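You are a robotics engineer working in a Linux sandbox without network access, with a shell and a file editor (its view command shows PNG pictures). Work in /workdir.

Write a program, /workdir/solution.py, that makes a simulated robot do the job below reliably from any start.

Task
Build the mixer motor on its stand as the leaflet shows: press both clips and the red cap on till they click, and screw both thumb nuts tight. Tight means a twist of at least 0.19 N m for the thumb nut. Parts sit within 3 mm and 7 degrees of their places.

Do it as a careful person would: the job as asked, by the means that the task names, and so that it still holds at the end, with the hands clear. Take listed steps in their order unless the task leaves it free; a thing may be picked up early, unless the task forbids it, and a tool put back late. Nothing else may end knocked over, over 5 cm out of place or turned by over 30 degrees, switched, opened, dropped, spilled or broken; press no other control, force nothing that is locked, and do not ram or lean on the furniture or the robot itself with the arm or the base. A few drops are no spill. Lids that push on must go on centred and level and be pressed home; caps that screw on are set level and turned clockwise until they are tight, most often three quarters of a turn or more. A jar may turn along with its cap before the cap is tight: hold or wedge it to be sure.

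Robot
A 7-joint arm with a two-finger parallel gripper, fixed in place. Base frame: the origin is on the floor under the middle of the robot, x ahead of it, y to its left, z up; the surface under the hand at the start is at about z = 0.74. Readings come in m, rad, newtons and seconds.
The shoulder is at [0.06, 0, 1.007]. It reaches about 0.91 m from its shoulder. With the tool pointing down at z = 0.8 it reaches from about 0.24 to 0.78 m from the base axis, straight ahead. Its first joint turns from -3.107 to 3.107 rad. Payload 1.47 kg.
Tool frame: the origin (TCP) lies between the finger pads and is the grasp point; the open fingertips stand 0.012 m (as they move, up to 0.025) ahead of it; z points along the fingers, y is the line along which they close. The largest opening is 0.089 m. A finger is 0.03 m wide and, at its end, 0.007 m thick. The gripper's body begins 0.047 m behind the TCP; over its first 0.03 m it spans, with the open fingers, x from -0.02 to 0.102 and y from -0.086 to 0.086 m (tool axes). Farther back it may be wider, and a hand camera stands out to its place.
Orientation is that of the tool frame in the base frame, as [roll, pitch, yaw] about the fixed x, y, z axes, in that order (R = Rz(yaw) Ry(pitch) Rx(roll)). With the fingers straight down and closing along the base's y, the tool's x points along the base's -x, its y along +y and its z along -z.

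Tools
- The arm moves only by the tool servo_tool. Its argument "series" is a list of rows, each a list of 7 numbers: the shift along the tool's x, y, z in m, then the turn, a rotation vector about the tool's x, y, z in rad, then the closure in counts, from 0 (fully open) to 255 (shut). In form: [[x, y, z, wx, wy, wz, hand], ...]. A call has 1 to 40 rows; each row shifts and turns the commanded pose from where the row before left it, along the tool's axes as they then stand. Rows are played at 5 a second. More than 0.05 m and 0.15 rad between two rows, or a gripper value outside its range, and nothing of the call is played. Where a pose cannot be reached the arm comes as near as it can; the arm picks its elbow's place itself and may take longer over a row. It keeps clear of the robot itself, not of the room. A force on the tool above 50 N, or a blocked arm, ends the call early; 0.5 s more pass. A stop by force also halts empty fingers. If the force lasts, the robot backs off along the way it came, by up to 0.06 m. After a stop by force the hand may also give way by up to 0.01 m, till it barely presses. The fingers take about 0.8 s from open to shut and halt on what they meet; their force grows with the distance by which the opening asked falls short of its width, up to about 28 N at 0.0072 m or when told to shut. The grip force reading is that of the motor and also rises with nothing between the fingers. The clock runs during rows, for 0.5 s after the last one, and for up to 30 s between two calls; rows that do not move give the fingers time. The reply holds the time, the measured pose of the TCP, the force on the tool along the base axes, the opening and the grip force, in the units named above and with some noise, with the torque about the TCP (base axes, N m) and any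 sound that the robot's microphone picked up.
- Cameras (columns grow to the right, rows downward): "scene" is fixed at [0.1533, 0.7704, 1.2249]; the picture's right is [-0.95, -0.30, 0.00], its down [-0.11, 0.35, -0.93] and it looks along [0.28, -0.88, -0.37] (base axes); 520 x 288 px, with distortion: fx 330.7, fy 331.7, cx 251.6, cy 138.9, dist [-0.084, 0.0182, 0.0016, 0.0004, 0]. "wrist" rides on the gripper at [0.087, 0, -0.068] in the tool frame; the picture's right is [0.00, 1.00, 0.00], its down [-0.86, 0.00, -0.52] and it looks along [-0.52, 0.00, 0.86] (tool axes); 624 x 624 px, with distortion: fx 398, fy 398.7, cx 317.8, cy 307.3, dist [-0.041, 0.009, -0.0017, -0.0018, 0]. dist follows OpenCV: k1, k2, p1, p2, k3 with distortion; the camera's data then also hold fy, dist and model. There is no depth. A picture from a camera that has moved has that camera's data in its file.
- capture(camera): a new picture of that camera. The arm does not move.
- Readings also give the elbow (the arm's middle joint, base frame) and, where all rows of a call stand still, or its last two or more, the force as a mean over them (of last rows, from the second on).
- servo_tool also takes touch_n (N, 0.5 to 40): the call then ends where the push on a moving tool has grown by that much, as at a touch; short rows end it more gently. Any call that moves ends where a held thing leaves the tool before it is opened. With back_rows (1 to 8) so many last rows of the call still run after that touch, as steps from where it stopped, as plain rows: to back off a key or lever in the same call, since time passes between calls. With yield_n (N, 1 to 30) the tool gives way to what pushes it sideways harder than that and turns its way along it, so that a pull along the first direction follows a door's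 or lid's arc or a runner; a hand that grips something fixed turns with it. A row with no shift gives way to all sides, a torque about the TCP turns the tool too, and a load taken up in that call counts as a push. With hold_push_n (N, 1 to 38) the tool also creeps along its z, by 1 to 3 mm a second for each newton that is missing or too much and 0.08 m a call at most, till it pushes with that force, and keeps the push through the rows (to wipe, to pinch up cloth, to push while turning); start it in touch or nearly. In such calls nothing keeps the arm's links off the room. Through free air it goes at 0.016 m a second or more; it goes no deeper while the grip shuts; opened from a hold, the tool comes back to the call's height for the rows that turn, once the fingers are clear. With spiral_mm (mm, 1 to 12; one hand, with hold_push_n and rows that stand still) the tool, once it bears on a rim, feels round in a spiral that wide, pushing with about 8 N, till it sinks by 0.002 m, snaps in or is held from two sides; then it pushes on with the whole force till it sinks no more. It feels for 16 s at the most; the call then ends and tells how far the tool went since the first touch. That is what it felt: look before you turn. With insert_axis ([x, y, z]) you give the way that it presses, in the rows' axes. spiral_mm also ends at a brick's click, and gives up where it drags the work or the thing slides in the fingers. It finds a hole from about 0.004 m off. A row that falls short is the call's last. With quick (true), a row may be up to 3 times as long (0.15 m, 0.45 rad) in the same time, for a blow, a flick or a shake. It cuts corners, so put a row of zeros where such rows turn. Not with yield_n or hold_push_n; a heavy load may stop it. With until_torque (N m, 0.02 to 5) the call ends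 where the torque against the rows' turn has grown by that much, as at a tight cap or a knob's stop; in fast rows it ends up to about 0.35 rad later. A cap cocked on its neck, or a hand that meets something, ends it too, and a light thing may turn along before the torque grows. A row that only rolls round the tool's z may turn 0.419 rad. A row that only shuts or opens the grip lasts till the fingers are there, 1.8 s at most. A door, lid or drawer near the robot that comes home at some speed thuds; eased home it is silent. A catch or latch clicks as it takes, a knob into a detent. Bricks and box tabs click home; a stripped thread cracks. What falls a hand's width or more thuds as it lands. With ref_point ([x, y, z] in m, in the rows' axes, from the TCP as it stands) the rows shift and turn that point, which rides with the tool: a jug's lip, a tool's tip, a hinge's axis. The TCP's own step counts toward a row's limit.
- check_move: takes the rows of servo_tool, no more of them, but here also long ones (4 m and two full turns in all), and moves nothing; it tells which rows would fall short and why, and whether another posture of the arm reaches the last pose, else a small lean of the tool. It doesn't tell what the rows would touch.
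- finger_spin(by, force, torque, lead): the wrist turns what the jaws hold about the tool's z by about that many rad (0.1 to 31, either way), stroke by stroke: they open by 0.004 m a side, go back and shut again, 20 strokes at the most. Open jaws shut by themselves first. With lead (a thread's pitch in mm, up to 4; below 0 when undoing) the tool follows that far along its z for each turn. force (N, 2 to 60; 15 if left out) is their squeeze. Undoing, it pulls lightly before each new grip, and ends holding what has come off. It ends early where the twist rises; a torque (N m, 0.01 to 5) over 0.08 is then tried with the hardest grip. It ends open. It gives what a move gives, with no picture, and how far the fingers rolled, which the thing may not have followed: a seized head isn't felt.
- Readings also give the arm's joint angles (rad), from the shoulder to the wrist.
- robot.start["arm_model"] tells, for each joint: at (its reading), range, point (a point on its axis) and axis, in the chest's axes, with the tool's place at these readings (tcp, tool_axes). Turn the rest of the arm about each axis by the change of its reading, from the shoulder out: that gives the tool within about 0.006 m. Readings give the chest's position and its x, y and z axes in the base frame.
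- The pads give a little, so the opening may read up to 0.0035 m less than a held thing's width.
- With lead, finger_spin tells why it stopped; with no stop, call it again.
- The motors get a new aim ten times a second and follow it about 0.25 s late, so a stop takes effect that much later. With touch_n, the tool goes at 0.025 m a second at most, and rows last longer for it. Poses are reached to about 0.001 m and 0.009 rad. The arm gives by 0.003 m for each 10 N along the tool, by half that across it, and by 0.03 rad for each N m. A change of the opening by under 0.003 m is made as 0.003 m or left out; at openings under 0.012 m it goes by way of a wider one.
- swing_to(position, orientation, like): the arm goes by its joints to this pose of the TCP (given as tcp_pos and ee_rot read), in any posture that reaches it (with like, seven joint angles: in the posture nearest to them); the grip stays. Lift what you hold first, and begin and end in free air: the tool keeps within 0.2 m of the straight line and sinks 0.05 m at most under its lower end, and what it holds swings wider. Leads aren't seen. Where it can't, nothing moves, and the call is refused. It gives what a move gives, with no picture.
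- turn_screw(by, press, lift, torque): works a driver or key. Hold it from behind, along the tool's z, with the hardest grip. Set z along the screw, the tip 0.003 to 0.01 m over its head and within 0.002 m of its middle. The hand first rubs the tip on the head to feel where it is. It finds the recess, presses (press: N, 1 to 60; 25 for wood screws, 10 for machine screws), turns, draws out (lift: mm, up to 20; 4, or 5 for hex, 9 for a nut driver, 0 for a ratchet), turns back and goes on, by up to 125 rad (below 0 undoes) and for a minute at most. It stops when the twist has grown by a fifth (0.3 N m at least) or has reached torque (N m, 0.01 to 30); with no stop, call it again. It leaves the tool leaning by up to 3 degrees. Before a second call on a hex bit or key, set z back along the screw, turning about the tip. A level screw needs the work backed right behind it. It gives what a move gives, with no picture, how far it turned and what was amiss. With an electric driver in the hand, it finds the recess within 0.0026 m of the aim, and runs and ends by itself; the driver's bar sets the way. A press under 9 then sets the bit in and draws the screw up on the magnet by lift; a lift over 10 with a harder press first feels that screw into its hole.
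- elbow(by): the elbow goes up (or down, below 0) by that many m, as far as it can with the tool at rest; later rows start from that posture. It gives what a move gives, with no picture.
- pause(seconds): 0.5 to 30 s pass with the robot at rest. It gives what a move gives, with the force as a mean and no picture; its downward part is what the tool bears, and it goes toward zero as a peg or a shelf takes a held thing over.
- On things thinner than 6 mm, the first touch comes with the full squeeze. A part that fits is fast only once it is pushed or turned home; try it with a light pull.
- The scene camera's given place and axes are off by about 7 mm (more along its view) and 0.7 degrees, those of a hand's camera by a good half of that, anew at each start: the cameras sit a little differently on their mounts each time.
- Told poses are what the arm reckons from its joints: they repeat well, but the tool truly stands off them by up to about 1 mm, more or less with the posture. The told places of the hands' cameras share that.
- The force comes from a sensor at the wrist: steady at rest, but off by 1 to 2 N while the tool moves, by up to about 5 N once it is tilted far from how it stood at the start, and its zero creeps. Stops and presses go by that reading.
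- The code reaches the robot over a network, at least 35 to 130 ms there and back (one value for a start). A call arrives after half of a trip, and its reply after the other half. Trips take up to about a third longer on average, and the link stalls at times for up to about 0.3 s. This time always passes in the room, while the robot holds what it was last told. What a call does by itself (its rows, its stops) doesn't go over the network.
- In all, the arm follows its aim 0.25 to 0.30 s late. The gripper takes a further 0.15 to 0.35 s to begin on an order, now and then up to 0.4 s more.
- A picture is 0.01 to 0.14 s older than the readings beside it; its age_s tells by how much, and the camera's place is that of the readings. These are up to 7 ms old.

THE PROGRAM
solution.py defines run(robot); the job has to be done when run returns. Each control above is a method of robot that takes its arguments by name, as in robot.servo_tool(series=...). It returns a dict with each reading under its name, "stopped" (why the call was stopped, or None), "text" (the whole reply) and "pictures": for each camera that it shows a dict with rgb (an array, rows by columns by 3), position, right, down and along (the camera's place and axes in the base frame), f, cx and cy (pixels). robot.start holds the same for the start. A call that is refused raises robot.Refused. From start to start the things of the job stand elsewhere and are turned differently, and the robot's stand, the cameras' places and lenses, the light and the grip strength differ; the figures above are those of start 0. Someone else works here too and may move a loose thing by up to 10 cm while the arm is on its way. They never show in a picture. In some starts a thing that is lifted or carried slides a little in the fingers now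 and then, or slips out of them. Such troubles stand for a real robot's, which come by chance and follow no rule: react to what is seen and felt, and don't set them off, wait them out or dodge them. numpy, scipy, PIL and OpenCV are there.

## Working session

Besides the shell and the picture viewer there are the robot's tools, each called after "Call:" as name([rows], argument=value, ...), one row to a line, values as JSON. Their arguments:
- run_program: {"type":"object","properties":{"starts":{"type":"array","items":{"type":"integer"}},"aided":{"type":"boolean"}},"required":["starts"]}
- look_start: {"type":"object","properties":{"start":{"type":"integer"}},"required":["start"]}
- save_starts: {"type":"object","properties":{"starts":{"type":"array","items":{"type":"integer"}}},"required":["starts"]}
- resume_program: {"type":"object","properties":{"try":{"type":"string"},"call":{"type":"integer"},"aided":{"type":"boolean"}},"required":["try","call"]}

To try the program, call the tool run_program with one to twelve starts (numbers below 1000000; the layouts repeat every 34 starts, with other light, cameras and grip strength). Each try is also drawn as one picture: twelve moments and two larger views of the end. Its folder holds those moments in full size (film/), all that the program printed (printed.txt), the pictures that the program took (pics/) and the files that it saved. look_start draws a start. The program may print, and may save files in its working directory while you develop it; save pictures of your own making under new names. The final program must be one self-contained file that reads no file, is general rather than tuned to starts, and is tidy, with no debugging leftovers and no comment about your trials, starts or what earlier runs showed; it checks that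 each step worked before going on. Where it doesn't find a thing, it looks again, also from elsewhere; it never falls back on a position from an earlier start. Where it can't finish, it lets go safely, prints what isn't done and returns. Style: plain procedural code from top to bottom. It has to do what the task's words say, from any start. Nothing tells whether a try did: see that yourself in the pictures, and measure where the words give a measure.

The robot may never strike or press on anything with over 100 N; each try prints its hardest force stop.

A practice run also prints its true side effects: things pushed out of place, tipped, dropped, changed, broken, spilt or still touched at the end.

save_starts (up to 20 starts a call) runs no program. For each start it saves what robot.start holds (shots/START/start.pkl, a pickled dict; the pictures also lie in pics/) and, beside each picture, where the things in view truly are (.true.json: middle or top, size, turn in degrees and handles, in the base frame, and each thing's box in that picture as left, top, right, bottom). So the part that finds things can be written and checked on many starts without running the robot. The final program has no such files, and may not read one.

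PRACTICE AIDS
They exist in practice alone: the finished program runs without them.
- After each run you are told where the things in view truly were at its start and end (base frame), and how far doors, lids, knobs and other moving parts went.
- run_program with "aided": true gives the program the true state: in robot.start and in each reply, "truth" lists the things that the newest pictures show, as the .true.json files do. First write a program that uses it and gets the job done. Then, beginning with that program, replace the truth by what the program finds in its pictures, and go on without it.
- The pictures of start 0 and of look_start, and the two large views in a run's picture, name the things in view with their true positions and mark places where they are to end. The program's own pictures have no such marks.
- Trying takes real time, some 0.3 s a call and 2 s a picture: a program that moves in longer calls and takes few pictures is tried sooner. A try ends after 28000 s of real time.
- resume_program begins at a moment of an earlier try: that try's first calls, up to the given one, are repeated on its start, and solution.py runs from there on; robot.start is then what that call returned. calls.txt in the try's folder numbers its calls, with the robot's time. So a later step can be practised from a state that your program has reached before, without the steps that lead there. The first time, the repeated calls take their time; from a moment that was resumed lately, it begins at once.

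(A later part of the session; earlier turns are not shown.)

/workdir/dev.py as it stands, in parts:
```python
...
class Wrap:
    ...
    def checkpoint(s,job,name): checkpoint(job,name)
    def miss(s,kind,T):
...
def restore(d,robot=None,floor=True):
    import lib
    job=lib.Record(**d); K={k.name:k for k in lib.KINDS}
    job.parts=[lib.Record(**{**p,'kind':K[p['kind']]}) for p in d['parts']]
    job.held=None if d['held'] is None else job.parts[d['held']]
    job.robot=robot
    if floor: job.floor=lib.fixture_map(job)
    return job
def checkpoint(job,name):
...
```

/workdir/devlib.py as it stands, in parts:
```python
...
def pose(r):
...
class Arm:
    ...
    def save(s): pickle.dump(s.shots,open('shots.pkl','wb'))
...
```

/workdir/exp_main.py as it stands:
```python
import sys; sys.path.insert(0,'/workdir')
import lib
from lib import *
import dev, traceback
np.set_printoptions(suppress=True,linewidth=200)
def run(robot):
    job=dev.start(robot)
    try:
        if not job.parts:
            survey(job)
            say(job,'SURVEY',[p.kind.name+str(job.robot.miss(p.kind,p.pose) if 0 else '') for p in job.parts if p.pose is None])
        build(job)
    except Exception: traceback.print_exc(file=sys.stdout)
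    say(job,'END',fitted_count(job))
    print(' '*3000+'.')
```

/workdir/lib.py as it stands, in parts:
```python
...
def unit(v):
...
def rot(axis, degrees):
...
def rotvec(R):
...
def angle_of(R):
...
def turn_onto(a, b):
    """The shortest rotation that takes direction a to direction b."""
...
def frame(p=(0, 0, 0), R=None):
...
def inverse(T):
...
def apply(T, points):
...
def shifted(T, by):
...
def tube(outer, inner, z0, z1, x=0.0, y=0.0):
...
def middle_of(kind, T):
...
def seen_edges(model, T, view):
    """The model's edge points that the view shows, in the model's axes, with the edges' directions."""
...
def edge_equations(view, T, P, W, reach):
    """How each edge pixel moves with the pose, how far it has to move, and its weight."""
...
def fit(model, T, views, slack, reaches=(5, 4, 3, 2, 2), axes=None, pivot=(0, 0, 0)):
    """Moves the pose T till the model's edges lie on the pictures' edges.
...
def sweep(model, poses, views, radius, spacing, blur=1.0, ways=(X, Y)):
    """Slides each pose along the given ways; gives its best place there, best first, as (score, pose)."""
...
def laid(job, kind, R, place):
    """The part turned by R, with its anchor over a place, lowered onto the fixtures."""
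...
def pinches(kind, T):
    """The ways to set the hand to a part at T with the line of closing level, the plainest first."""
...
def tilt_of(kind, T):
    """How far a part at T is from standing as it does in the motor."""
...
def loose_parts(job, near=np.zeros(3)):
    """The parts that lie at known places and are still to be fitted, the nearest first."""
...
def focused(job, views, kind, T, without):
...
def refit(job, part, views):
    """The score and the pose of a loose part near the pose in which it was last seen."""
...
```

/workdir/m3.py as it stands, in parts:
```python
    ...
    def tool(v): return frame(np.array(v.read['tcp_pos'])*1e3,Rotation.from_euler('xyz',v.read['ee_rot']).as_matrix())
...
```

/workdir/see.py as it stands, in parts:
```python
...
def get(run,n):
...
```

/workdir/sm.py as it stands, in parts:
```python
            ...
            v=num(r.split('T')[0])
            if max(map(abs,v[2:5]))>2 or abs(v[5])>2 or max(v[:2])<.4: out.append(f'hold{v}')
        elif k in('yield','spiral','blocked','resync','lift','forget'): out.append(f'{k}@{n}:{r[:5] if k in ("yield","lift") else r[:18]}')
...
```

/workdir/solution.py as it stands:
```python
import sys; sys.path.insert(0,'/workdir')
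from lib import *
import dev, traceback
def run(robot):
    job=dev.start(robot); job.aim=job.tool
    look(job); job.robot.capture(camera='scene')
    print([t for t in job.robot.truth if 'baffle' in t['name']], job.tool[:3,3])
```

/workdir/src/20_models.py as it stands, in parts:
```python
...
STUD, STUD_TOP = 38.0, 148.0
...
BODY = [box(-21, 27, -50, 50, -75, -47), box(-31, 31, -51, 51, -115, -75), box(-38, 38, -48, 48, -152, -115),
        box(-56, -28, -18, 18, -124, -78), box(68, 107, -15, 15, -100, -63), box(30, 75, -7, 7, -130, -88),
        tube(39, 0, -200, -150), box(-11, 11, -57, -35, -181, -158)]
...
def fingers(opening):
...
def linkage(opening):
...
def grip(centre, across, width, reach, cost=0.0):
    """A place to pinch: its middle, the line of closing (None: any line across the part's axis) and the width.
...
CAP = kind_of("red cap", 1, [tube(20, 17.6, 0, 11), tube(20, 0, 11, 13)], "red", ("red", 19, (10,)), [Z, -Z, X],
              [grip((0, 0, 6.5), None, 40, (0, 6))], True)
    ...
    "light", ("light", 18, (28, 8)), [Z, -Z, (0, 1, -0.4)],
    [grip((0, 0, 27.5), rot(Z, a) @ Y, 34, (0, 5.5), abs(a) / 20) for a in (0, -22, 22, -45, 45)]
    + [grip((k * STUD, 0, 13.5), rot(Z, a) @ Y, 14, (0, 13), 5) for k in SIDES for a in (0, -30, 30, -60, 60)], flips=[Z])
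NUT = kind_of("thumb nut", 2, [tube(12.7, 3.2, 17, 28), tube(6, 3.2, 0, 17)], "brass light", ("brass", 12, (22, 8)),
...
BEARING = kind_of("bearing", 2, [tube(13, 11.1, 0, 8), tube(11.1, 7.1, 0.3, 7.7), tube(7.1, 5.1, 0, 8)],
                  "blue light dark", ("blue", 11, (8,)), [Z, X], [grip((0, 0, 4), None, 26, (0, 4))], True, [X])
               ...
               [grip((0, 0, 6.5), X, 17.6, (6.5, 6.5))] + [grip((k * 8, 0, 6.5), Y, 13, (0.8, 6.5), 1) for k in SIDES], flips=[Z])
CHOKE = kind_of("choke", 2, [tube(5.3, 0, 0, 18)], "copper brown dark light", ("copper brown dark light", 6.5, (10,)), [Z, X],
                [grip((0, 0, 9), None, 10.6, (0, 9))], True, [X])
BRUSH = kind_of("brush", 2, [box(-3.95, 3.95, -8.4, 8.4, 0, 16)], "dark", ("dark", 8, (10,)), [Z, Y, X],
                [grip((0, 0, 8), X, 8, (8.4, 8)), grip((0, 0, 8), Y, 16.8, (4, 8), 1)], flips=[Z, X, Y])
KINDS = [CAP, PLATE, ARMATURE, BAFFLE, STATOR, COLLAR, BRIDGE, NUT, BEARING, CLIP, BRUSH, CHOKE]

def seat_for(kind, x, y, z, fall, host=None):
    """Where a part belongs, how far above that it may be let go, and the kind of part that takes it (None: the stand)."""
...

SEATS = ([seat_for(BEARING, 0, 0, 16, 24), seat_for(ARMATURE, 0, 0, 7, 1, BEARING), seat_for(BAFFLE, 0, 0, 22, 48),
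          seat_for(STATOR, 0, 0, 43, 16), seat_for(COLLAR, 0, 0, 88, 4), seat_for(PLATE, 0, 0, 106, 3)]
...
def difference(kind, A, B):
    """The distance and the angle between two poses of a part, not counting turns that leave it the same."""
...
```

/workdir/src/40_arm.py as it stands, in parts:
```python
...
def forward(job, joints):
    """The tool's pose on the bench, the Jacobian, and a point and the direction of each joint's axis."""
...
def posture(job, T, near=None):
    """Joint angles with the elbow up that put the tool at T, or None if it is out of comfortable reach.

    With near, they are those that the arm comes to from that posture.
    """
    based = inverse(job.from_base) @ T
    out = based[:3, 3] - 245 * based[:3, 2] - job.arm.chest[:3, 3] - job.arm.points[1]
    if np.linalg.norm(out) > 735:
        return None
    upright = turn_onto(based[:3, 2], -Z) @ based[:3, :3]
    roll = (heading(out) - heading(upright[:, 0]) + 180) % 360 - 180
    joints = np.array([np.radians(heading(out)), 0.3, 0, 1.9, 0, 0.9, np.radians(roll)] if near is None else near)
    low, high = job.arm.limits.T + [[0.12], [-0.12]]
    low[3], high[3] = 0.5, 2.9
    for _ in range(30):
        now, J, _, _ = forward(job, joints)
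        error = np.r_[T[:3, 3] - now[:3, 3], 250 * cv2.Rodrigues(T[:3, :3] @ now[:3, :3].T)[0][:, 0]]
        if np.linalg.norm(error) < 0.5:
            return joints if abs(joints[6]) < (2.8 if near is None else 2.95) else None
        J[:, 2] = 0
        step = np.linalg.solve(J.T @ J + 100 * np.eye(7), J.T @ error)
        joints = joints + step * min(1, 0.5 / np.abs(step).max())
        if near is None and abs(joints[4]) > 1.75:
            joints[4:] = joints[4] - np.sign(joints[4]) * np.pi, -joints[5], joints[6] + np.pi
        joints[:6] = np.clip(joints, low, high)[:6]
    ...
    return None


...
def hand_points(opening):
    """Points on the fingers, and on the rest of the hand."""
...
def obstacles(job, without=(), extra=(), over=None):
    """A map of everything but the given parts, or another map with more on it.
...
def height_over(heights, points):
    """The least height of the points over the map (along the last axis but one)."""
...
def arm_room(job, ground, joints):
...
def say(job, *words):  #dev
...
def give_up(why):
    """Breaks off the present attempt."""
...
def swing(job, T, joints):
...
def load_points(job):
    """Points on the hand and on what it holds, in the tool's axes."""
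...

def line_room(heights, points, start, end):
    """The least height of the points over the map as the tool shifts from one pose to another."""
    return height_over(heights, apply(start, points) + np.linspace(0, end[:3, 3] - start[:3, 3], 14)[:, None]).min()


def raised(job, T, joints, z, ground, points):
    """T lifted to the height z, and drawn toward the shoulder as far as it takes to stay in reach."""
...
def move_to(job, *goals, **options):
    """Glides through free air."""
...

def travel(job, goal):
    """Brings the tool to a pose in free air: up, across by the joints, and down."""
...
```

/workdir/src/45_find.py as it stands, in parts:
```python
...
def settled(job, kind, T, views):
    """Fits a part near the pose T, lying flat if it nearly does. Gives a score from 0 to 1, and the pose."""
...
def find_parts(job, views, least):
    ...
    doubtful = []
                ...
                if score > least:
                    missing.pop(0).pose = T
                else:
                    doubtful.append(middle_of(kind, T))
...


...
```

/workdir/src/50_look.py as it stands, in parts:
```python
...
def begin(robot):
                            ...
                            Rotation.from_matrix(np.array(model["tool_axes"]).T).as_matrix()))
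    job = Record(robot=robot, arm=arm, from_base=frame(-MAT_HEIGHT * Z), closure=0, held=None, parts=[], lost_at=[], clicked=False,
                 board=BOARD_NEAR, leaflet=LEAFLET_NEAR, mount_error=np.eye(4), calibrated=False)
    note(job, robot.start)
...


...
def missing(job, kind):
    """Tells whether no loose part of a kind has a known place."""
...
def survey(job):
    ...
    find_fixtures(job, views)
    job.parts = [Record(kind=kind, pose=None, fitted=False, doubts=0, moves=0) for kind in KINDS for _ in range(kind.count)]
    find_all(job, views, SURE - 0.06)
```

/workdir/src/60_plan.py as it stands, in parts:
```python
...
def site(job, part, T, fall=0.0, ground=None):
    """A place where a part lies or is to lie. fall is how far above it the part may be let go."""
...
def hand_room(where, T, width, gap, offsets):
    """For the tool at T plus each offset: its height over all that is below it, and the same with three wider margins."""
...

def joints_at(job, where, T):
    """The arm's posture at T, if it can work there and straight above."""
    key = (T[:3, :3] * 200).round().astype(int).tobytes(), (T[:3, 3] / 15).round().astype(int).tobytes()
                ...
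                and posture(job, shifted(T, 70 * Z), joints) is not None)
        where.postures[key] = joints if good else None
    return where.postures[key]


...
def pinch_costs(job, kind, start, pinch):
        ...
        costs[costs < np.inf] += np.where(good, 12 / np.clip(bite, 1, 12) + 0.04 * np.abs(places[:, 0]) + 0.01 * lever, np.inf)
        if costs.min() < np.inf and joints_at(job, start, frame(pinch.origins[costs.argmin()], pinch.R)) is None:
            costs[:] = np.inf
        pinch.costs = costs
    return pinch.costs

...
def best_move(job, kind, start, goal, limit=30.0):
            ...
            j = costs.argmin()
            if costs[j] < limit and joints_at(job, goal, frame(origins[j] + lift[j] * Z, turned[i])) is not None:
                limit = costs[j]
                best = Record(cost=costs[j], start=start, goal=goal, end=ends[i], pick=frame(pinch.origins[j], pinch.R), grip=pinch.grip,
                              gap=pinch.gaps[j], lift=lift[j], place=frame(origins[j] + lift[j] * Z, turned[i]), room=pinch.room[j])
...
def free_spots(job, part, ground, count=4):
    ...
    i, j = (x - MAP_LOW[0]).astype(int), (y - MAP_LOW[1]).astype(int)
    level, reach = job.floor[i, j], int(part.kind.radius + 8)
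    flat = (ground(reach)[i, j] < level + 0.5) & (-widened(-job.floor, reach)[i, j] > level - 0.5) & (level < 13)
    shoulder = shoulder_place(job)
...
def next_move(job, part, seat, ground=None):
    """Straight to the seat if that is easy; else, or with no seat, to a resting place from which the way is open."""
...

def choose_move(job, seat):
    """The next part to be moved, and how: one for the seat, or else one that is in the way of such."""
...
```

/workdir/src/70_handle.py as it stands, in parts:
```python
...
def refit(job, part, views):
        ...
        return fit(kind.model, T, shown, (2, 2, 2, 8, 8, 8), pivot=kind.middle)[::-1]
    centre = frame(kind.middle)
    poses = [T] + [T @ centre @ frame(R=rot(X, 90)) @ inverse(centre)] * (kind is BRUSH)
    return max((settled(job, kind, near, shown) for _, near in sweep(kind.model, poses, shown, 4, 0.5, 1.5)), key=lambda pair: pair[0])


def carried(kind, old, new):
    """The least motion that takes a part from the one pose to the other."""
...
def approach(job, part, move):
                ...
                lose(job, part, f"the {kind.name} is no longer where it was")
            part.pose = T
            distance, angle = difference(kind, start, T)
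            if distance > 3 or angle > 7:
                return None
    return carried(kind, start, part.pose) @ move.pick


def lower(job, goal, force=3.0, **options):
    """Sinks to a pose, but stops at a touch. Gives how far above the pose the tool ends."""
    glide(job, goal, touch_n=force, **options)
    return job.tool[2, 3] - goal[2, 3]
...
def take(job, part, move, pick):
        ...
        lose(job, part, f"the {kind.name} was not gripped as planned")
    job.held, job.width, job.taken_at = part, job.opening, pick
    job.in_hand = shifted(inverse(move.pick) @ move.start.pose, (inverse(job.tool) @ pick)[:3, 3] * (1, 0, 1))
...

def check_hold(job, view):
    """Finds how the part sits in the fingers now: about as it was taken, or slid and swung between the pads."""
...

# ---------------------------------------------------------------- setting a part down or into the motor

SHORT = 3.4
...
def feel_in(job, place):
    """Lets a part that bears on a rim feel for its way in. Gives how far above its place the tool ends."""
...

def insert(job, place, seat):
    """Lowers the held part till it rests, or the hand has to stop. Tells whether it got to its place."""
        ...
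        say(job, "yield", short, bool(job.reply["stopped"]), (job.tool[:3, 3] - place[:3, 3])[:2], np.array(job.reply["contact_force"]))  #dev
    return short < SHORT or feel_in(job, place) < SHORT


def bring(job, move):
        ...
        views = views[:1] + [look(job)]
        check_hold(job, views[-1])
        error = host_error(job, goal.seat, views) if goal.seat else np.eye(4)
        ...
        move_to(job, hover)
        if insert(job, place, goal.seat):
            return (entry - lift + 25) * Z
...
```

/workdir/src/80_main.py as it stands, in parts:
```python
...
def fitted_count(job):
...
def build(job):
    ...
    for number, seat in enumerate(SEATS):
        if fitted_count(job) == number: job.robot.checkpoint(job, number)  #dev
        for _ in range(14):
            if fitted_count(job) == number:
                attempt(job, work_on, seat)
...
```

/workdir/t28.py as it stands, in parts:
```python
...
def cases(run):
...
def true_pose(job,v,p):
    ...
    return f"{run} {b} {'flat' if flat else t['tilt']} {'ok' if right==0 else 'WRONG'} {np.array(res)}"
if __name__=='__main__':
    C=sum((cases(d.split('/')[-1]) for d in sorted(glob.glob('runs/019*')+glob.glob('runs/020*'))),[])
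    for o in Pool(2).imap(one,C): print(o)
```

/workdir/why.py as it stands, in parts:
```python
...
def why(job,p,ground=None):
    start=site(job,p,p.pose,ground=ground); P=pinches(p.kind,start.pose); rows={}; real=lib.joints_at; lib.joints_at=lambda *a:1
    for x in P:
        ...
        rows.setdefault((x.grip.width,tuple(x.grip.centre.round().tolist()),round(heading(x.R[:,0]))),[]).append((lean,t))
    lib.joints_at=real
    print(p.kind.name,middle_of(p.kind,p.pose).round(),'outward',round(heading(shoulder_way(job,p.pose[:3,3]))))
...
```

View /workdir/tmp/see.png

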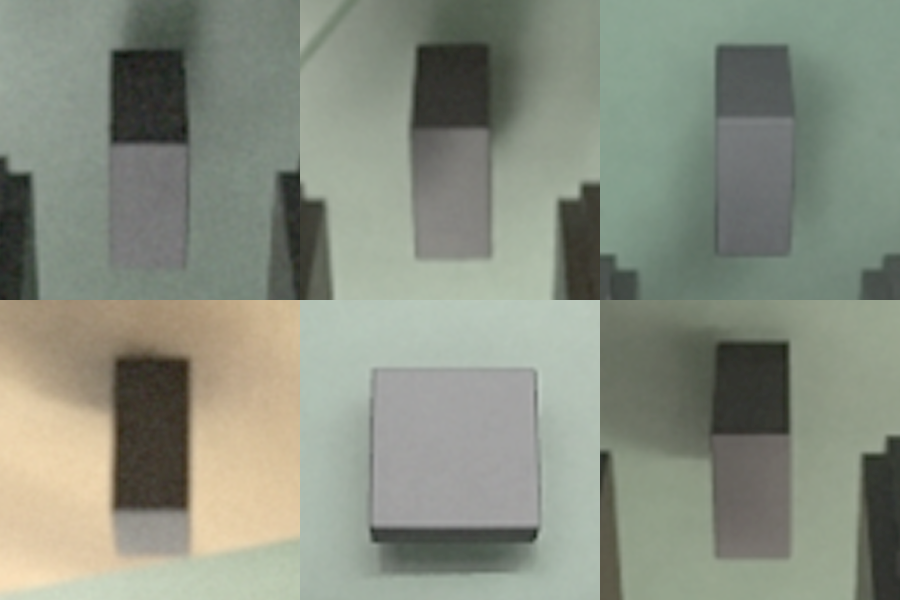

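```bash
cd /workdir && export OMP_NUM_THREADS=1 && cat > t30.py <<'EOF'
from t28 import *
def stretch(T,views):
    """how much longer the brush is along its y than along z"""
    top=bot=0; each=[]
    for view in views:
        S,_=fit(BRUSH.model,T,[view],(1,1,1,0.5,0.5,3),(4,3,2),pivot=BRUSH.middle)
        P,W=seen_edges(BRUSH.model,S,view); J,offset,sure=edge_equations(view,S@frame(BRUSH.middle),P-BRUSH.middle,W,2.5)
        grow=(J[:,:3]@S[:3,:3])*np.sign(P-BRUSH.middle)*(1-np.abs(W))/2
        A=np.c_[J,grow[:,1]-grow[:,2],grow.sum(1)]; prior=np.diag(3/np.array([1,1,1,.5,.5,3,3,.3])**2); x=np.zeros(8)
        for width in (1.5,1,.7,.5):
            w=sure/(1+((offset-A@x)/width)**2)**2; x=np.linalg.solve(A.T*w@A+prior,A.T*w@offset)
        each.append((0.8+2*x[6],2*np.sqrt(np.linalg.inv(A.T*w@A+prior)[6,6]),x[7]))
    return each
def one(c):
    run,a,b=c; job,v1=get(run,a); job,v2=get(run,b)
    p=min([p for p in loose_parts(job) if p.kind is BRUSH],key=lambda p:np.linalg.norm(p.pose[:3,3]-v2.tool[:3,3])); t=true_pose(job,v2,p)
    sh=focused(job,[v1,v2],BRUSH,p.pose,[p]); T=refit(job,p,[v1,v2])[1]; C=frame(BRUSH.middle); H=[T,T@C@frame(R=rot(X,90))@inverse(C)]
    flat=abs(T[2,0])>0.7
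    right=0 if flat else min((0,1),key=lambda i:abs(tilt_of(BRUSH,H[i])-t['tilt']%180))
    res=[]; s=[]
    for T in (H[right],H[1-right]):
        R=T[:3,:3]; i=np.abs(R[2]).argmax(); R=turn_onto(R[:,i]*np.sign(R[2,i]),Z)@R
        T=laid(job,BRUSH,R,middle_of(BRUSH,T)); res.append(np.ravel(stretch(T,sh)))
        s.append([fit(BRUSH.model,T,[v],(1,1,1,0,0,3),(4,3,2,2),pivot=BRUSH.middle)[1] for v in sh])
    return f"{run[2:]} {b} {'flat' if flat else t['tilt']} {res[0]} {res[1][[0,3]]} {np.subtract(*s)}"
if __name__=='__main__':
    C=sum((cases(d.split('/')[-1]) for d in sorted(glob.glob('runs/019*')+glob.glob('runs/020*'))),[])
    for o in Pool(2).imap(one,C): print(re.sub(' +',' ',o))
EOF
python t30.py
```

```text
9_start2 214 0 [ 0.27 0.68 0.04 1.38 0.6 -0.01] [ 0.47 -0.14] [0.01 0.03]
9_start2 223 0 [0.64 0.6 0.04 1.44 0.64 0. ] [0.18 1.05] [0.01 0.03]
9_start2 244 0 [-0.17 0.64 -0. 0.65 0.3 -0.04] [ 0.27 -0.57] [-0.03 0.18]
9_start2 262 0 [ 0.97 0.65 -0.03 0.9 0.7 0.06] [-0.56 -0.61] [0.04 0.04]
9_start3 215 0 [ 0.75 0.44 -0.08 1.19 0.53 -0.03] [-0.46 -1.26] [0.06 0.05]
9_start3 236 0 [0.53 0.52 0.02 0.58 0.65 0. ] [-0.24 -0.27] [0.04 0.03]
9_start9 207 0 [0.58 0.43 0.05 0.83 0.63 0.05] [-0.32 0.45] [0.08 0.01]
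9_start9 228 0 [ 0.62 0.5 -0.02 0.37 0.57 0.07] [-0.42 -0.17] [0.06 0.03]
0_start0 232 0 [ 1.01 0.44 -0.05 1.01 0.52 0.01] [-0.62 -0.78] [0.08 0.05]
0_start0 253 0 [ 0.62 0.66 -0.02 1.43 0.69 0.03] [0.01 0.85] [ 0.02 -0.01]
0_start1 247 flat [0.98 0.25 0.04 0.61 0.21 0.01] [-0.91 -0.46] [0.2 0.22]
0_start1 266 180 [0.8 0.49 0.05 0.79 0.59 0.1 ] [-0.58 -0.6 ] [0.06 0.04]
0_start1 292 0 [ 0.82 0.45 -0. 0.93 0.53 0.09] [-0.5 -0.91] [0.08 0.05]
0_start10 216 0 [ 0.28 0.56 0.02 1.28 0.7 -0.01] [ 0. -0.75] [0.01 0.05]
0_start10 225 0 [ 0.53 0.58 0.06 0.78 0.62 -0. ] [-0.2 -0.6] [0.03 0.03]
0_start10 247 0 [ 0.3 0.57 0.03 0.9 0.59 -0.02] [ 0. -0.78] [0.01 0.04]
0_start11 226 90 [1.39 0.58 0.03 1.03 0.56 0.05] [-1.22 -0.9 ] [0.08 0.08]
0_start11 249 0 [0.57 0.55 0.02 0.79 0.63 0.07] [-0.06 -0.87] [0.03 0.03]
0_start5 31 0 [ 0.49 0.76 -0.03 0.77 0.59 0.03] [-0.02 -0.61] [0.01 0.03]
0_start5 72 0 [ 1.11 0.58 -0.1 0.9 0.61 0.11] [-0.75 -0.28] [0.06 0.02]
0_start7 218 0 [ 1.09 0.57 -0.07 2.3 0.48 0.02] [-1.11 -0.28] [0.08 0.03]
0_start7 240 0 [ 0.81 0.49 -0.09 0.5 0.63 -0.03] [-0.58 -0.12] [0.05 0.03]
0_start8 214 0 [ 0.85 0.46 -0.1 0.98 0.58 -0.03] [-0.55 -0.86] [0.07 0.03]
0_start8 241 90 [ 0.57 0.5 -0.12 0.54 0.49 -0.09] [-0.38 -1.09] [0.03 0.23]
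0_start8 260 90 [ 0.35 0.56 -0.12 0.4 0.48 -0.1 ] [-0.14 -1.41] [0. 0.23]
0_start8 275 90 [ 0.52 0.55 -0.1 0.36 0.48 -0.11] [-0.46 -0.27] [0.03 0.02]
0_start8 284 90 [ 0.56 0.52 -0.1 0.31 0.49 -0.08] [-0.43 -1.34] [0.03 0.21]
```

```bash
cd /workdir && python - <<'EOF'
import re,glob
for f in sorted(glob.glob('runs/020*/printed.txt')):
    for l in open(f):
        l=re.sub(' +',' ',l.strip())
        if ' PLAN ' in l: plan=l.split('PLAN ')[1]; plan=plan.split(' w ')[0].rsplit(' ',1)[0]+' w'+plan.split(' w ')[1].split(' lift')[0]
        if ' hold ' in l:
            v=[float(x) for x in re.findall(r'-?\d+\.?\d*',l.split('hold')[1].split('T')[0])]
            t=re.findall(r'tilt(\d+)',l)
            if abs(v[5])>2.5 or t and 2<int(t[0])<80: print(f[8:17],l.split()[0][1:],plan,v,'T'+l.split('T')[-1])
EOF
```

```text
_start0/p 211 choke w10.6 lean 0 0 [0.56, 0.63, -1.46, -0.19, 1.51, -9.67] T[2.9,-0.4,1.9] tilt2
_start0/p 218 choke w10.6 lean 0 0 [0.64, 0.67, -0.42, -0.11, -0.17, -0.05] T[2.3,-0.6,3.2] tilt13
_start0/p 314 clip w13 lean 1 1 [0.59, 0.68, -1.11, -0.07, -0.4, -3.33] T[0.9,0.6,0.8] tilt90
_start1/p 234 choke w10.6 lean 0 0 [0.65, 0.66, 0.31, 0.21, 0.26, 0.01] T[0.2,0.1,-1.3] tilt3
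_start10/ 182 choke w10.6 lean 0 0 [0.46, 0.53, -0.3, 0.04, -1.17, -2.99] T[-1.3,0.3,-2.2]
_start10/ 203 choke w10.6 lean 1 2 [0.53, 0.64, -0.35, 0.02, -0.18, -5.29] T[-0.5,0.1,0.2]
_start10/ 277 clip w13 lean 40 50 [0.48, 0.74, -4.68, 0.1, 6.08, 10.11] T[-2.1,-0.5,7.,]
_start11/ 172 choke w10.6 lean 0 0 [0.55, 0.65, -1.48, 0.17, 1.01, -9.05] T[1.1,-0.4,0.,]
_start11/ 213 choke w10.6 lean 0 0 [0.5, 0.58, -3.36, -0.07, 11.38, -22.66] T[-4.,,0.1,11.6]
_start11/ 258 brush w8 lean 0 0 [0.62, 0.68, 2.89, -0.3, 5.19, 20.49] T[-0.2,-2.7,4.7]
_start5/p 39 brush w8 lean 0 0 [0.57, 0.7, -0.25, -0.04, 0.51, -3.32] T[-0.7,1.2,0.,]
_start5/p 201 red cap w40 lean 10 0 [0.27, 0.43, -0.69, 0.1, -2.01, 1.34] T[-1.7,0.7,-1.1] tilt6
_start7/p 206 choke w10.6 lean 10 10 [0.49, 0.59, -0.91, 0.07, 0.86, -5.33] T[0.9,0.7,0.8]
_start8/p 45 bearing w26 lean 20 20 [0.59, 0.59, 0.04, 0.06, -0.19, -0.0] T[-0.1,0.2,-0.4] tilt4
_start8/p 180 choke w10.6 lean 11 6 [0.53, 0.57, 0.01, 0.14, -0.08, 0.07] T[0.3,-0.4,-0.8] tilt5
```

```bash
cd /workdir && export OMP_NUM_THREADS=1 && python see.py 020_start0 211:choke 020_start11 213:choke 258:brush 020_start10 203:choke 277:clip 020_start5 39:brush && python -c "
from PIL import Image
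im=Image.open('/workdir/tmp/see.png'); im.resize((im.width*3//4,im.height*3//4)).save('/workdir/tmp/see.png')"
```

```text
(no output)
```

View /workdir/tmp/see.png

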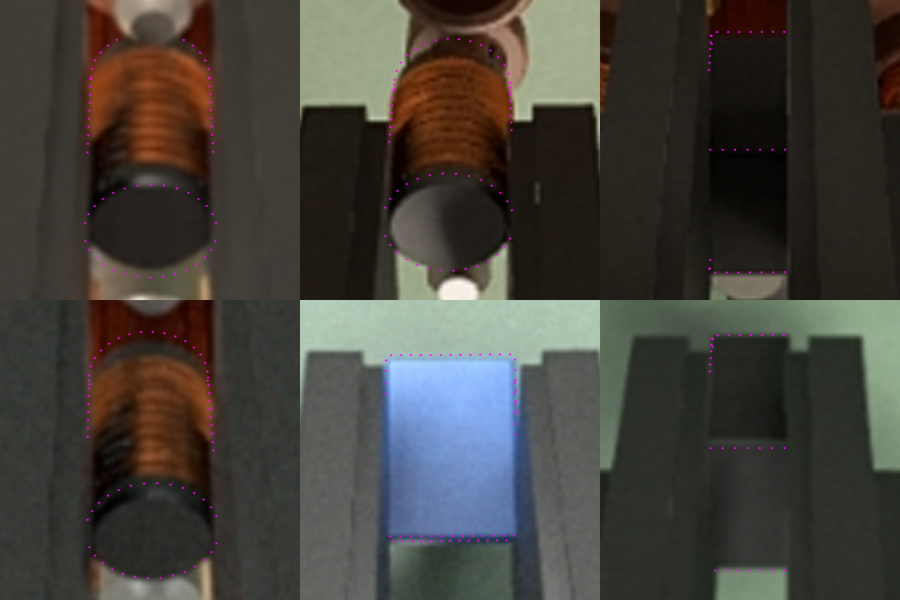

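```bash
cd /workdir && export OMP_NUM_THREADS=1 && python - <<'EOF'
import re
def sub(f,a,b):
    s=open(f).read(); assert s.count(a)==1,(f,a,s.count(a)); open(f,'w').write(s.replace(a,b))
M='src/20_models.py'
sub(M,'[tube(5.3, 0, 0, 18)], "copper','[tube(5.3, 0, 2, 16), tube(4.9, 0, 0, 18)], "copper')
sub(M,'for a in (0, -22, 22, -45, 45)]\n    + [grip((k * STUD, 0, 13.5)','for a in (0, -22, 22, -33, 33, -45, 45)]\n    + [grip((k * STUD, 0, 13.5)')
sub(M,'seat_for(BEARING, 0, 0, 16, 24)','seat_for(BEARING, 0, 0, 16, 32)')
A='src/40_arm.py'
sub(A,'''        if np.linalg.norm(error) < 0.5:
            return joints if abs(joints[6]) < (2.8 if near is None else 2.95) else None
''','''        if np.linalg.norm(error) < 0.5:
            if near is None and abs(joints[6]) > 2.8:
                return posture(job, T, joints + np.sign(joints[6]) * np.array([0.7, 0, -0.8, 0, 0.6, 0, -0.4]))
            return joints if abs(joints[6]) < 2.95 else None
''')
sub(A,'''    With near, they are those that the arm comes to from that posture.
''','''    With near, they are those that the arm comes to from that posture. The elbow swings aside to spare the last joint.
''')
s=open(A).read(); i=s.index('def travel(job, goal):')
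s=s[:i]+'''def swing_ends(job, goal, last, ground, points):
    """Poses over the tool and over the goal, as low as may be, between which the arm can swing with room to spare."""
    tallest = max([p.kind.top for p in job.parts if not p.fitted and p is not job.held] + [40])
    over = [tallest + 15 - (points @ T[2, :3]).min() for T in (job.aim, goal)]
    spares = [(45, 55)] * int(np.abs(last - job.joints)[4:6].max() > 0.7) + [(22, 25), (10, 12)]
    for least, (beside, below), z in itertools.product((over, (0, 0)), spares, range(0, 480, 20)):
        high, joints = raised(job, goal, last, max(z, least[1]), ground, points)
        start, first = raised(job, job.aim, job.joints, max(z, least[0]), ground, points)
        if start is None and job.aim[2, 3] > z:
            start, first = job.aim, job.joints
        if high is not None and start is not None:
            way = np.linspace(first, joints, 6 + int(np.abs(joints - first).max() * 14))
            if all(height_over(ground(beside), apply(forward(job, q)[0], points)) > below and arm_room(job, ground, q) > 5 for q in way):
                return start, high, joints
    give_up("no free way for the arm")


def travel(job, goal):
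    """Brings the tool to a pose in free air: up, across by the joints, and down."""
    ground, points = obstacles(job, [job.held]), load_points(job)
    if angle_of(inverse(job.aim) @ goal) < 9 and np.linalg.norm(goal[:3, 3] - job.aim[:3, 3]) < 170:
        start, high = (shifted(T, (max(job.aim[2, 3], goal[2, 3]) - T[2, 3]) * Z) for T in (job.aim, goal))
        if all(posture(job, T, job.joints) is not None for T in (start, high, goal)):
            if line_room(ground(10), points, job.aim, goal) > 10:
                return move_to(job, goal)
            if line_room(ground(6), points, start, high) > 6:
                return move_to(job, start, high, goal)
    last = posture(job, goal)
    if last is None:
        give_up("a pose is out of reach")
    start, high, joints = swing_ends(job, goal, last, ground, points)
    if np.linalg.norm(start[:3, 3] - job.aim[:3, 3]) > 0.1:
        move_to(job, start)
    swing(job, high, joints)
    if np.linalg.norm(goal[:3, 3] - high[:3, 3]) > 0.1:
        move_to(job, goal)
'''
s=s.replace('''def line_room(heights, points, start, end):
    """The least height of the points over the map as the tool shifts from one pose to another."""
    return height_over(heights, apply(start, points) + np.linspace(0, end[:3, 3] - start[:3, 3], 14)[:, None]).min()
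''','''def line_room(heights, points, start, end):
    """The least height of the points over the map as the tool goes straight from one pose to another near it."""
    return height_over(heights, np.linspace(apply(start, points), apply(end, points), 18)).min()
''')
open(A,'w').write(s)
P='src/60_plan.py'
s=open(P).read(); i=s.index('def choose_move(job, seat):')
s=s[:i]+'''def in_the_way(job, part, seat):
    """The loose parts that hinder the move which an empty bench would allow. Keeps the room for that move clear."""
    move = next_move(job, part, seat, obstacles(job, loose_parts(job)))
    if not move:
        return []
    opening = round(move.grip.width + 12)
    job.keep_clear = [(fingers(opening) + linkage(opening) + BODY, T) for T in (move.pick, move.place)]
    hand = np.vstack([apply(T, np.vstack(hand_points(opening))) for T in (move.pick, move.place)])
    return [other for other in loose_parts(job) if other is not part and other.moves < 3 and np.any(
        (np.linalg.norm((hand - middle_of(other.kind, other.pose))[:, :2], axis=1) < min(other.kind.radius, 45) + 6)
        & (hand[:, 2] < apply(other.pose, other.kind.skin)[:, 2].max() + 6))]


def choose_move(job, seat):
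    """The next part to be moved, and how: one for the seat, or else one that is in the way of such."""
    wanted = sorted((part for part in loose_parts(job) if part.kind is seat.kind), key=lambda part: part.doubts // 2)
    for part in wanted:
        move = next_move(job, part, seat)
        if move:
            return part, move
    for part in wanted:
        for other in in_the_way(job, part, seat):
            move = next_move(job, other, None)
            if move:
                other.moves += 1
                return other, move
    give_up(f"no way was found to take the {seat.kind.name}")
'''
open(P,'w').write(s)
sub(P,'''    level, reach = job.floor[i, j], int(part.kind.radius + 8)
''','''    level, reach, ground = job.floor[i, j], int(part.kind.radius + 8), obstacles(job, extra=job.keep_clear, over=ground)
''')
sub(P,'''            if costs[j] < limit and joints_at(job, goal, frame(origins[j] + lift[j] * Z, turned[i])) is not None:
                limit = costs[j]
''','''            if costs[j] < limit:
                costs[j] += posture_cost(job, goal, frame(origins[j] + lift[j] * Z, turned[i]))
            if costs[j] < limit:
                limit = costs[j]
''')
sub(P,'''        if costs.min() < np.inf and joints_at(job, start, frame(pinch.origins[costs.argmin()], pinch.R)) is None:
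            costs[:] = np.inf
''','''        if costs.min() < np.inf:
            costs += posture_cost(job, start, frame(pinch.origins[costs.argmin()], pinch.R))
''')
sub(P,'''def joints_at(job, where, T):
    """The arm's posture at T, if it can work there and straight above."""''','''def posture_cost(job, where, T):
    """What speaks against the arm's posture at T: infinite unless it can work there and straight above."""''')
sub(P,'joints if good else None','5 * abs(joints[2]) if good else np.inf')
L='src/50_look.py'
sub(L,'lost_at=[], clicked=False,\n                 board','lost_at=[], keep_clear=[],\n                 clicked=False, board')
sub(L,'doubts=0, moves=0)','doubts=0, moves=0, sure=0.0)')
F='src/45_find.py'
sub(F,'''                    missing.pop(0).pose = T
''','''                    part = missing.pop(0)
                    part.pose, part.sure = T, 0.02
                    if kind is BRUSH and abs(T[2, 1]) > 0.7:
                        part.pose = T @ BRUSH_ON_END
''')
sub(M,'KINDS = [CAP','BRUSH_ON_END = frame(BRUSH.middle, rot(X, 90)) @ frame(-BRUSH.middle)\nKINDS = [CAP')
H='src/70_handle.py'
sub(H,'''    centre = frame(kind.middle)
    poses = [T] + [T @ centre @ frame(R=rot(X, 90)) @ inverse(centre)] * (kind is BRUSH)
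    return max((settled(job, kind, near, shown) for _, near in sweep(kind.model, poses, shown, 4, 0.5, 1.5)), key=lambda pair: pair[0])
''','''    return settled(job, kind, sweep(kind.model, [T], shown, 4, 0.5, 1.5)[0][1], shown)


def weigh_brush(job, part, views):
    """A brush is only a little longer than high: adds up what the views tell of the way it lies."""
    other = part.pose @ BRUSH_ON_END
    for view in focused(job, views, BRUSH, part.pose, [part]):
        so, otherwise = (fit(BRUSH.model, T, [view], (1, 1, 1, 0, 0, 3), (4, 3, 2, 2), pivot=BRUSH.middle)[1] for T in (part.pose, other))
        part.sure += so - otherwise
    say(job, "weigh", part.sure)  #dev
    if part.sure < 0:
        part.pose, part.sure = other, -part.sure
''')
sub(H,'''            part.pose = T
            distance, angle = difference(kind, start, T)
            if distance > 3 or angle > 7:
                return None
    return carried(kind, start, part.pose) @ move.pick
''','''            part.pose = T
            if last and kind is BRUSH:
                weigh_brush(job, part, views)
            distance, angle = difference(kind, start, part.pose)
            if distance > 7 or angle > 9:
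                return None
    pick = carried(kind, start, part.pose) @ move.pick
    if distance < 2.5 and angle < 4 or hand_room(site(job, part, part.pose), pick, move.grip.width, move.gap, np.zeros(3))[0] > -1.5:
        return pick
''')
sub(H,'job.held, job.width, job.taken_at = part, job.opening, pick','job.held, job.width, job.taken_at, job.grip = part, job.opening, pick, move.grip')
s=open(H).read(); i=s.index('def check_hold'); j=s.index('# ---------------------------------------------------------------- setting')
s=s[:i]+'''def check_hold(job, view, suspect):
    """Finds how the part sits in the fingers now: as it was taken, rolled on the pads, or slid and swung between them."""
    part, kind, axes = job.held, job.held.kind, view.tool[:3, :3]
    shown = focused(job, [view], kind, view.tool @ job.in_hand, [part])
    pivot = apply(inverse(job.in_hand), (0, 0, 18))

    def best_of(starts, slack):
        return max((fit(kind.model, S, shown, slack, (5, 4, 3, 2, 2, 2), axes, pivot) for S in starts), key=lambda pair: pair[1])

    T, match = best_of([view.tool @ job.in_hand], (1.2, 0.3, 0.8, 0.3, 0.6, 0.5))
    still, rolled, slid = match, (0, 0), (0, 0)  #dev
    if not kind.round and not job.grip.reach[0]:
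        starts = [T @ frame(job.grip.centre, rot(Z, angle)) @ frame(-job.grip.centre) for angle in np.arange(-15, 15.1, 1.0)]
        rolled = best_of([S for _, S in sweep(kind.model, starts, shown, 0, 1)[:2]], (0.7, 0.3, 0.5, 0.3, 0.6, 0.7))
        T, match = rolled if rolled[1] > match + 0.015 else (T, match)
    if suspect or match < 0.42:
        about, down = frame(apply(T, pivot), axes), unit(axes[:, 1] * axes[2, 1] - Z)
        starts = [shifted(about @ frame(R=rot(Y, angle)) @ inverse(about) @ T, 4 * down) for angle in (0, -3, 3, -6, 6, -10, 10, -15, 15, -21, 21)]
        slid = best_of([T] + [S for _, S in sweep(kind.model, starts, shown, 6, 0.5, 1.0, [down])[:3]], (1.5, 0.3, 1.5, 0.5, 4, 0.7))
        T, match = slid if slid[1] > match + 0.1 else (T, match)
    change = inverse(view.tool) @ T @ inverse(job.in_hand)  #dev
    say(job, "hold", float(still), float(max(rolled[1], slid[1])), apply(inverse(view.tool), middle_of(kind, T)) - middle_of(kind, job.in_hand), np.degrees(rotvec(change[:3, :3]))[1:], job.robot.miss(kind, T))  #dev
    job.in_hand = inverse(view.tool) @ T
    if match < 0.22:
        give_up(f"the {kind.name} does not sit in the fingers as it should")


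'''+s[j:]
open(H,'w').write(s)
sub(H,'check_hold(job, views[-1])','check_hold(job, views[-1], attempt > 0)')
sub(H,'''    return short < SHORT or feel_in(job, place) < SHORT
''','''    if short > SHORT and may_feel:
        short = feel_in(job, place)
        if seat.host is None and np.linalg.norm((job.tool[:3, 3] - place[:3, 3])[:2]) > 3:
            return False
        if short > SHORT:
            short = lower(job, shifted(job.aim, (bottom - job.aim[2, 3]) * Z)) - 2
    return short < SHORT
''')
sub(H,'def insert(job, place, seat):','def insert(job, place, seat, may_feel):')
sub(H,'if insert(job, place, goal.seat):','if insert(job, place, goal.seat, attempt > 0):')
B='src/80_main.py'
sub(B,'''        if fitted_count(job) == number: job.robot.checkpoint(job, number)  #dev
''','''        if fitted_count(job) == number: job.robot.checkpoint(job, number)  #dev
        job.keep_clear = []
''')
s=open('dev.py').read()
s=s.replace("job=lib.Record(**d); K","job=lib.Record(**{'keep_clear':[],**d}); K").replace("lib.Record(**{**p,'kind':K[p['kind']]})","lib.Record(**{'sure':0.02,**p,'kind':K[p['kind']]})")
open('dev.py','w').write(s)
s=open('why.py').read().replace('real=lib.joints_at; lib.joints_at=lambda *a:1','real=lib.posture_cost; lib.posture_cost=lambda *a:0').replace('lib.joints_at=real','lib.posture_cost=real'); open('why.py','w').write(s)
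s=open('sm.py').read().replace("abs(v[5])>2 or","max(map(abs,v[5:7]))>2 or"); open('sm.py','w').write(s)
EOF
./mk.sh; timeout 560 python offline.py
```

```text
0:  clip(16 w13 L55>35 lift3 t90>0)(2 w18 L0>0 lift0) nut(15 w12 L60>30 lift0 t180>90 9s)(11 w25 L50>40 lift0 t90>0)(2 w25 L0>0 lift0) [21s]
1:  brush(16 w17 L60>30 lift1 t90>0)(3 w8 L0>0 lift0) [11s]
2:  brush(4 w17 L20>20 lift0 t0>0)(3 w8 L0>0 lift0) [11s]
3:  nut(3 w25 L20>20 lift0 t0>0)(2 w25 L0>0 lift0) nut(5 w25 L25>25 lift0 t0>0)(2 w25 L0>0 lift0) [17s]
4:  nut(1 w25 L10>10 lift0 t0>0)(1 w25 L0>0 lift0) [11s]
5:  stator(13 w59 L30>30 lift0 t0>0)(3 w59 L0>0 lift2) [11s]
6:  clip(13 w13 L50>40 lift0 t180>90)(14 w13 L55>35 lift0 t90>0)(2 w18 L0>0 lift0) nut(4 w25 L20>20 lift0 t0>0)(2 w25 L0>0 lift0) [13s]
7:  brush(13 w8 L35>35 lift0) clip(8 w13 L0>0 lift0 t0>0)(2 w18 L0>0 lift0) bearing(16 w26 L30>30 lift3 3s) nut(16 w25 L35>61 lift0 t96>0)(2 w25 L0>0 lift0) [13s]
8:  bearing(11 w26 L10>10 lift4 3s) [11s]
9:  brush(13 w8 L20>20 lift0) bridge(11 w34 L40>40 lift0) nut(2 w25 L10>10 lift0 t0>0)(1 w25 L0>0 lift0) [14s]
10:  clip(5 w13 L0>0 lift0 t90>90)(14 w13 L55>35 lift0 t90>0)(2 w18 L0>0 lift0) [11s]
11:  brush(12 w17 L20>20 lift0 t90>90)(16 w17 L60>30 lift1 t90>0)(3 w8 L0>0 lift0) clip(11 w13 L20>20 lift0 t0>0)(2 w18 L0>0 lift0) bridge(12 w34 L45>45 lift0 3s) [16s]
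12:  brush(16 w17 L60>30 lift1 t90>0)(3 w8 L0>0 lift0) clip(18 w18 L55>35 lift5 t180>90)(11 w18 L45>45 lift0 t90>0) [12s]
13:  brush(18 w8 L55>55 lift0) [10s]
14:  choke(8 w11 L0>0 lift0 t90>90 3s)(16 w11 L60>30 lift0 t90>0) nut(4 w25 L20>20 lift0 t0>0)(2 w25 L0>0 lift0) [15s]
15:  [12s]
16:  bearing(12 w26 L20>20 lift12 4s) brushFAIL at [-82.  -2.   4.] tilt90 0s clip(12 w18 L0>0 lift0) [12s]
17:  nut(2 w25 L10>10 lift0 t0>0)(1 w25 L0>0 lift0) [12s]
18:  nut(15 w12 L60>30 lift0 t180>90 9s)(11 w25 L50>40 lift0 t90>0)(2 w25 L0>0 lift0) [19s]
19:  bearing(18 w26 L50>50 lift7 4s) chokeFAIL at [-104.  -35.    5.] tilt90 0s brushFAIL at [ 2. 43. 14.] tilt0 1s nut(15 w12 L60>30 lift0 t180>90 9s)(11 w25 L50>40 lift0 t90>0)(2 w25 L0>0 lift0) [21s]
20:  nut(5 w25 L10>10 lift0 t0>0)(1 w25 L0>0 lift0) [12s]
21:  clip(12 w13 L50>40 lift0 t180>90)(14 w13 L55>35 lift0 t90>0)(2 w18 L0>0 lift0) nut(22 w25 L45>39 lift1 t152>69)(7 w25 L35>34 lift0 t69>0)(2 w25 L0>0 lift0) [12s]
22:  bearing(12 w26 L20>20 lift12) bridge(17 w34 L50>50 lift0 4s) nut(15 w12 L50>40 lift2 t180>90 9s)(11 w25 L50>40 lift0 t90>0)(2 w25 L0>0 lift0) [24s]
23:  stator(13 w59 L30>30 lift13) brush(23 w17 L25>65 lift5 t90>0)(3 w8 L0>0 lift0) [13s]
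24:  nut(4 w25 L25>25 lift0 t0>0)(2 w25 L0>0 lift0) [12s]
25:  brush(17 w17 L50>40 lift4 t90>0)(3 w8 L0>0 lift0) bearing(15 w26 L30>30 lift3 3s) nutFAIL at [-9. 46. 20.] tilt0 6s [19s]
26:  choke(20 w11 L55>35 lift1 t90>0)(2 w11 L0>0 lift0) nut(15 w12 L50>40 lift2 t180>90 9s)(11 w25 L50>40 lift0 t90>0)(2 w25 L0>0 lift0) [21s]
27:  brush(3 w17 L10>10 lift0 t0>0)(3 w8 L0>0 lift0) bridge(11 w34 L40>40 lift0) [13s]
28:  choke(12 w11 L20>20 lift0) [10s]
29:  brushFAIL at [-204.  195.    8.] tilt0 1s nut(19 w12 L12>51 lift0 t150>90)(11 w25 L40>50 lift0 t90>0)(2 w25 L0>0 lift0) [11s]
30:  bearing(16 w26 L0>0 lift32 3s) choke(5 w11 L0>0 lift0 t90>90 4s)(16 w11 L60>30 lift0 t90>0) clip(28 w13 L45>45 lift5 t180>90)(14 w13 L55>35 lift0 t90>0)(2 w18 L0>0 lift0) [17s]
31:  choke(19 w11 L45>45 lift0 4s) chokeFAIL at [-100.  -86.    5.] tilt90 0s brushFAIL at [-324.   91.    4.] tilt90 0s [15s]
32:  choke(6 w11 L0>0 lift0 t90>90 4s)(16 w11 L60>30 lift0 t90>0) clip(12 w18 L60>30 lift0 t90>0) [16s]
33:  nut(2 w25 L10>10 lift0 t0>0)(1 w25 L0>0 lift0) [11s]
```

```bash
cd /workdir && cp exp_main.py solution.py
```

```text
(no output)
```

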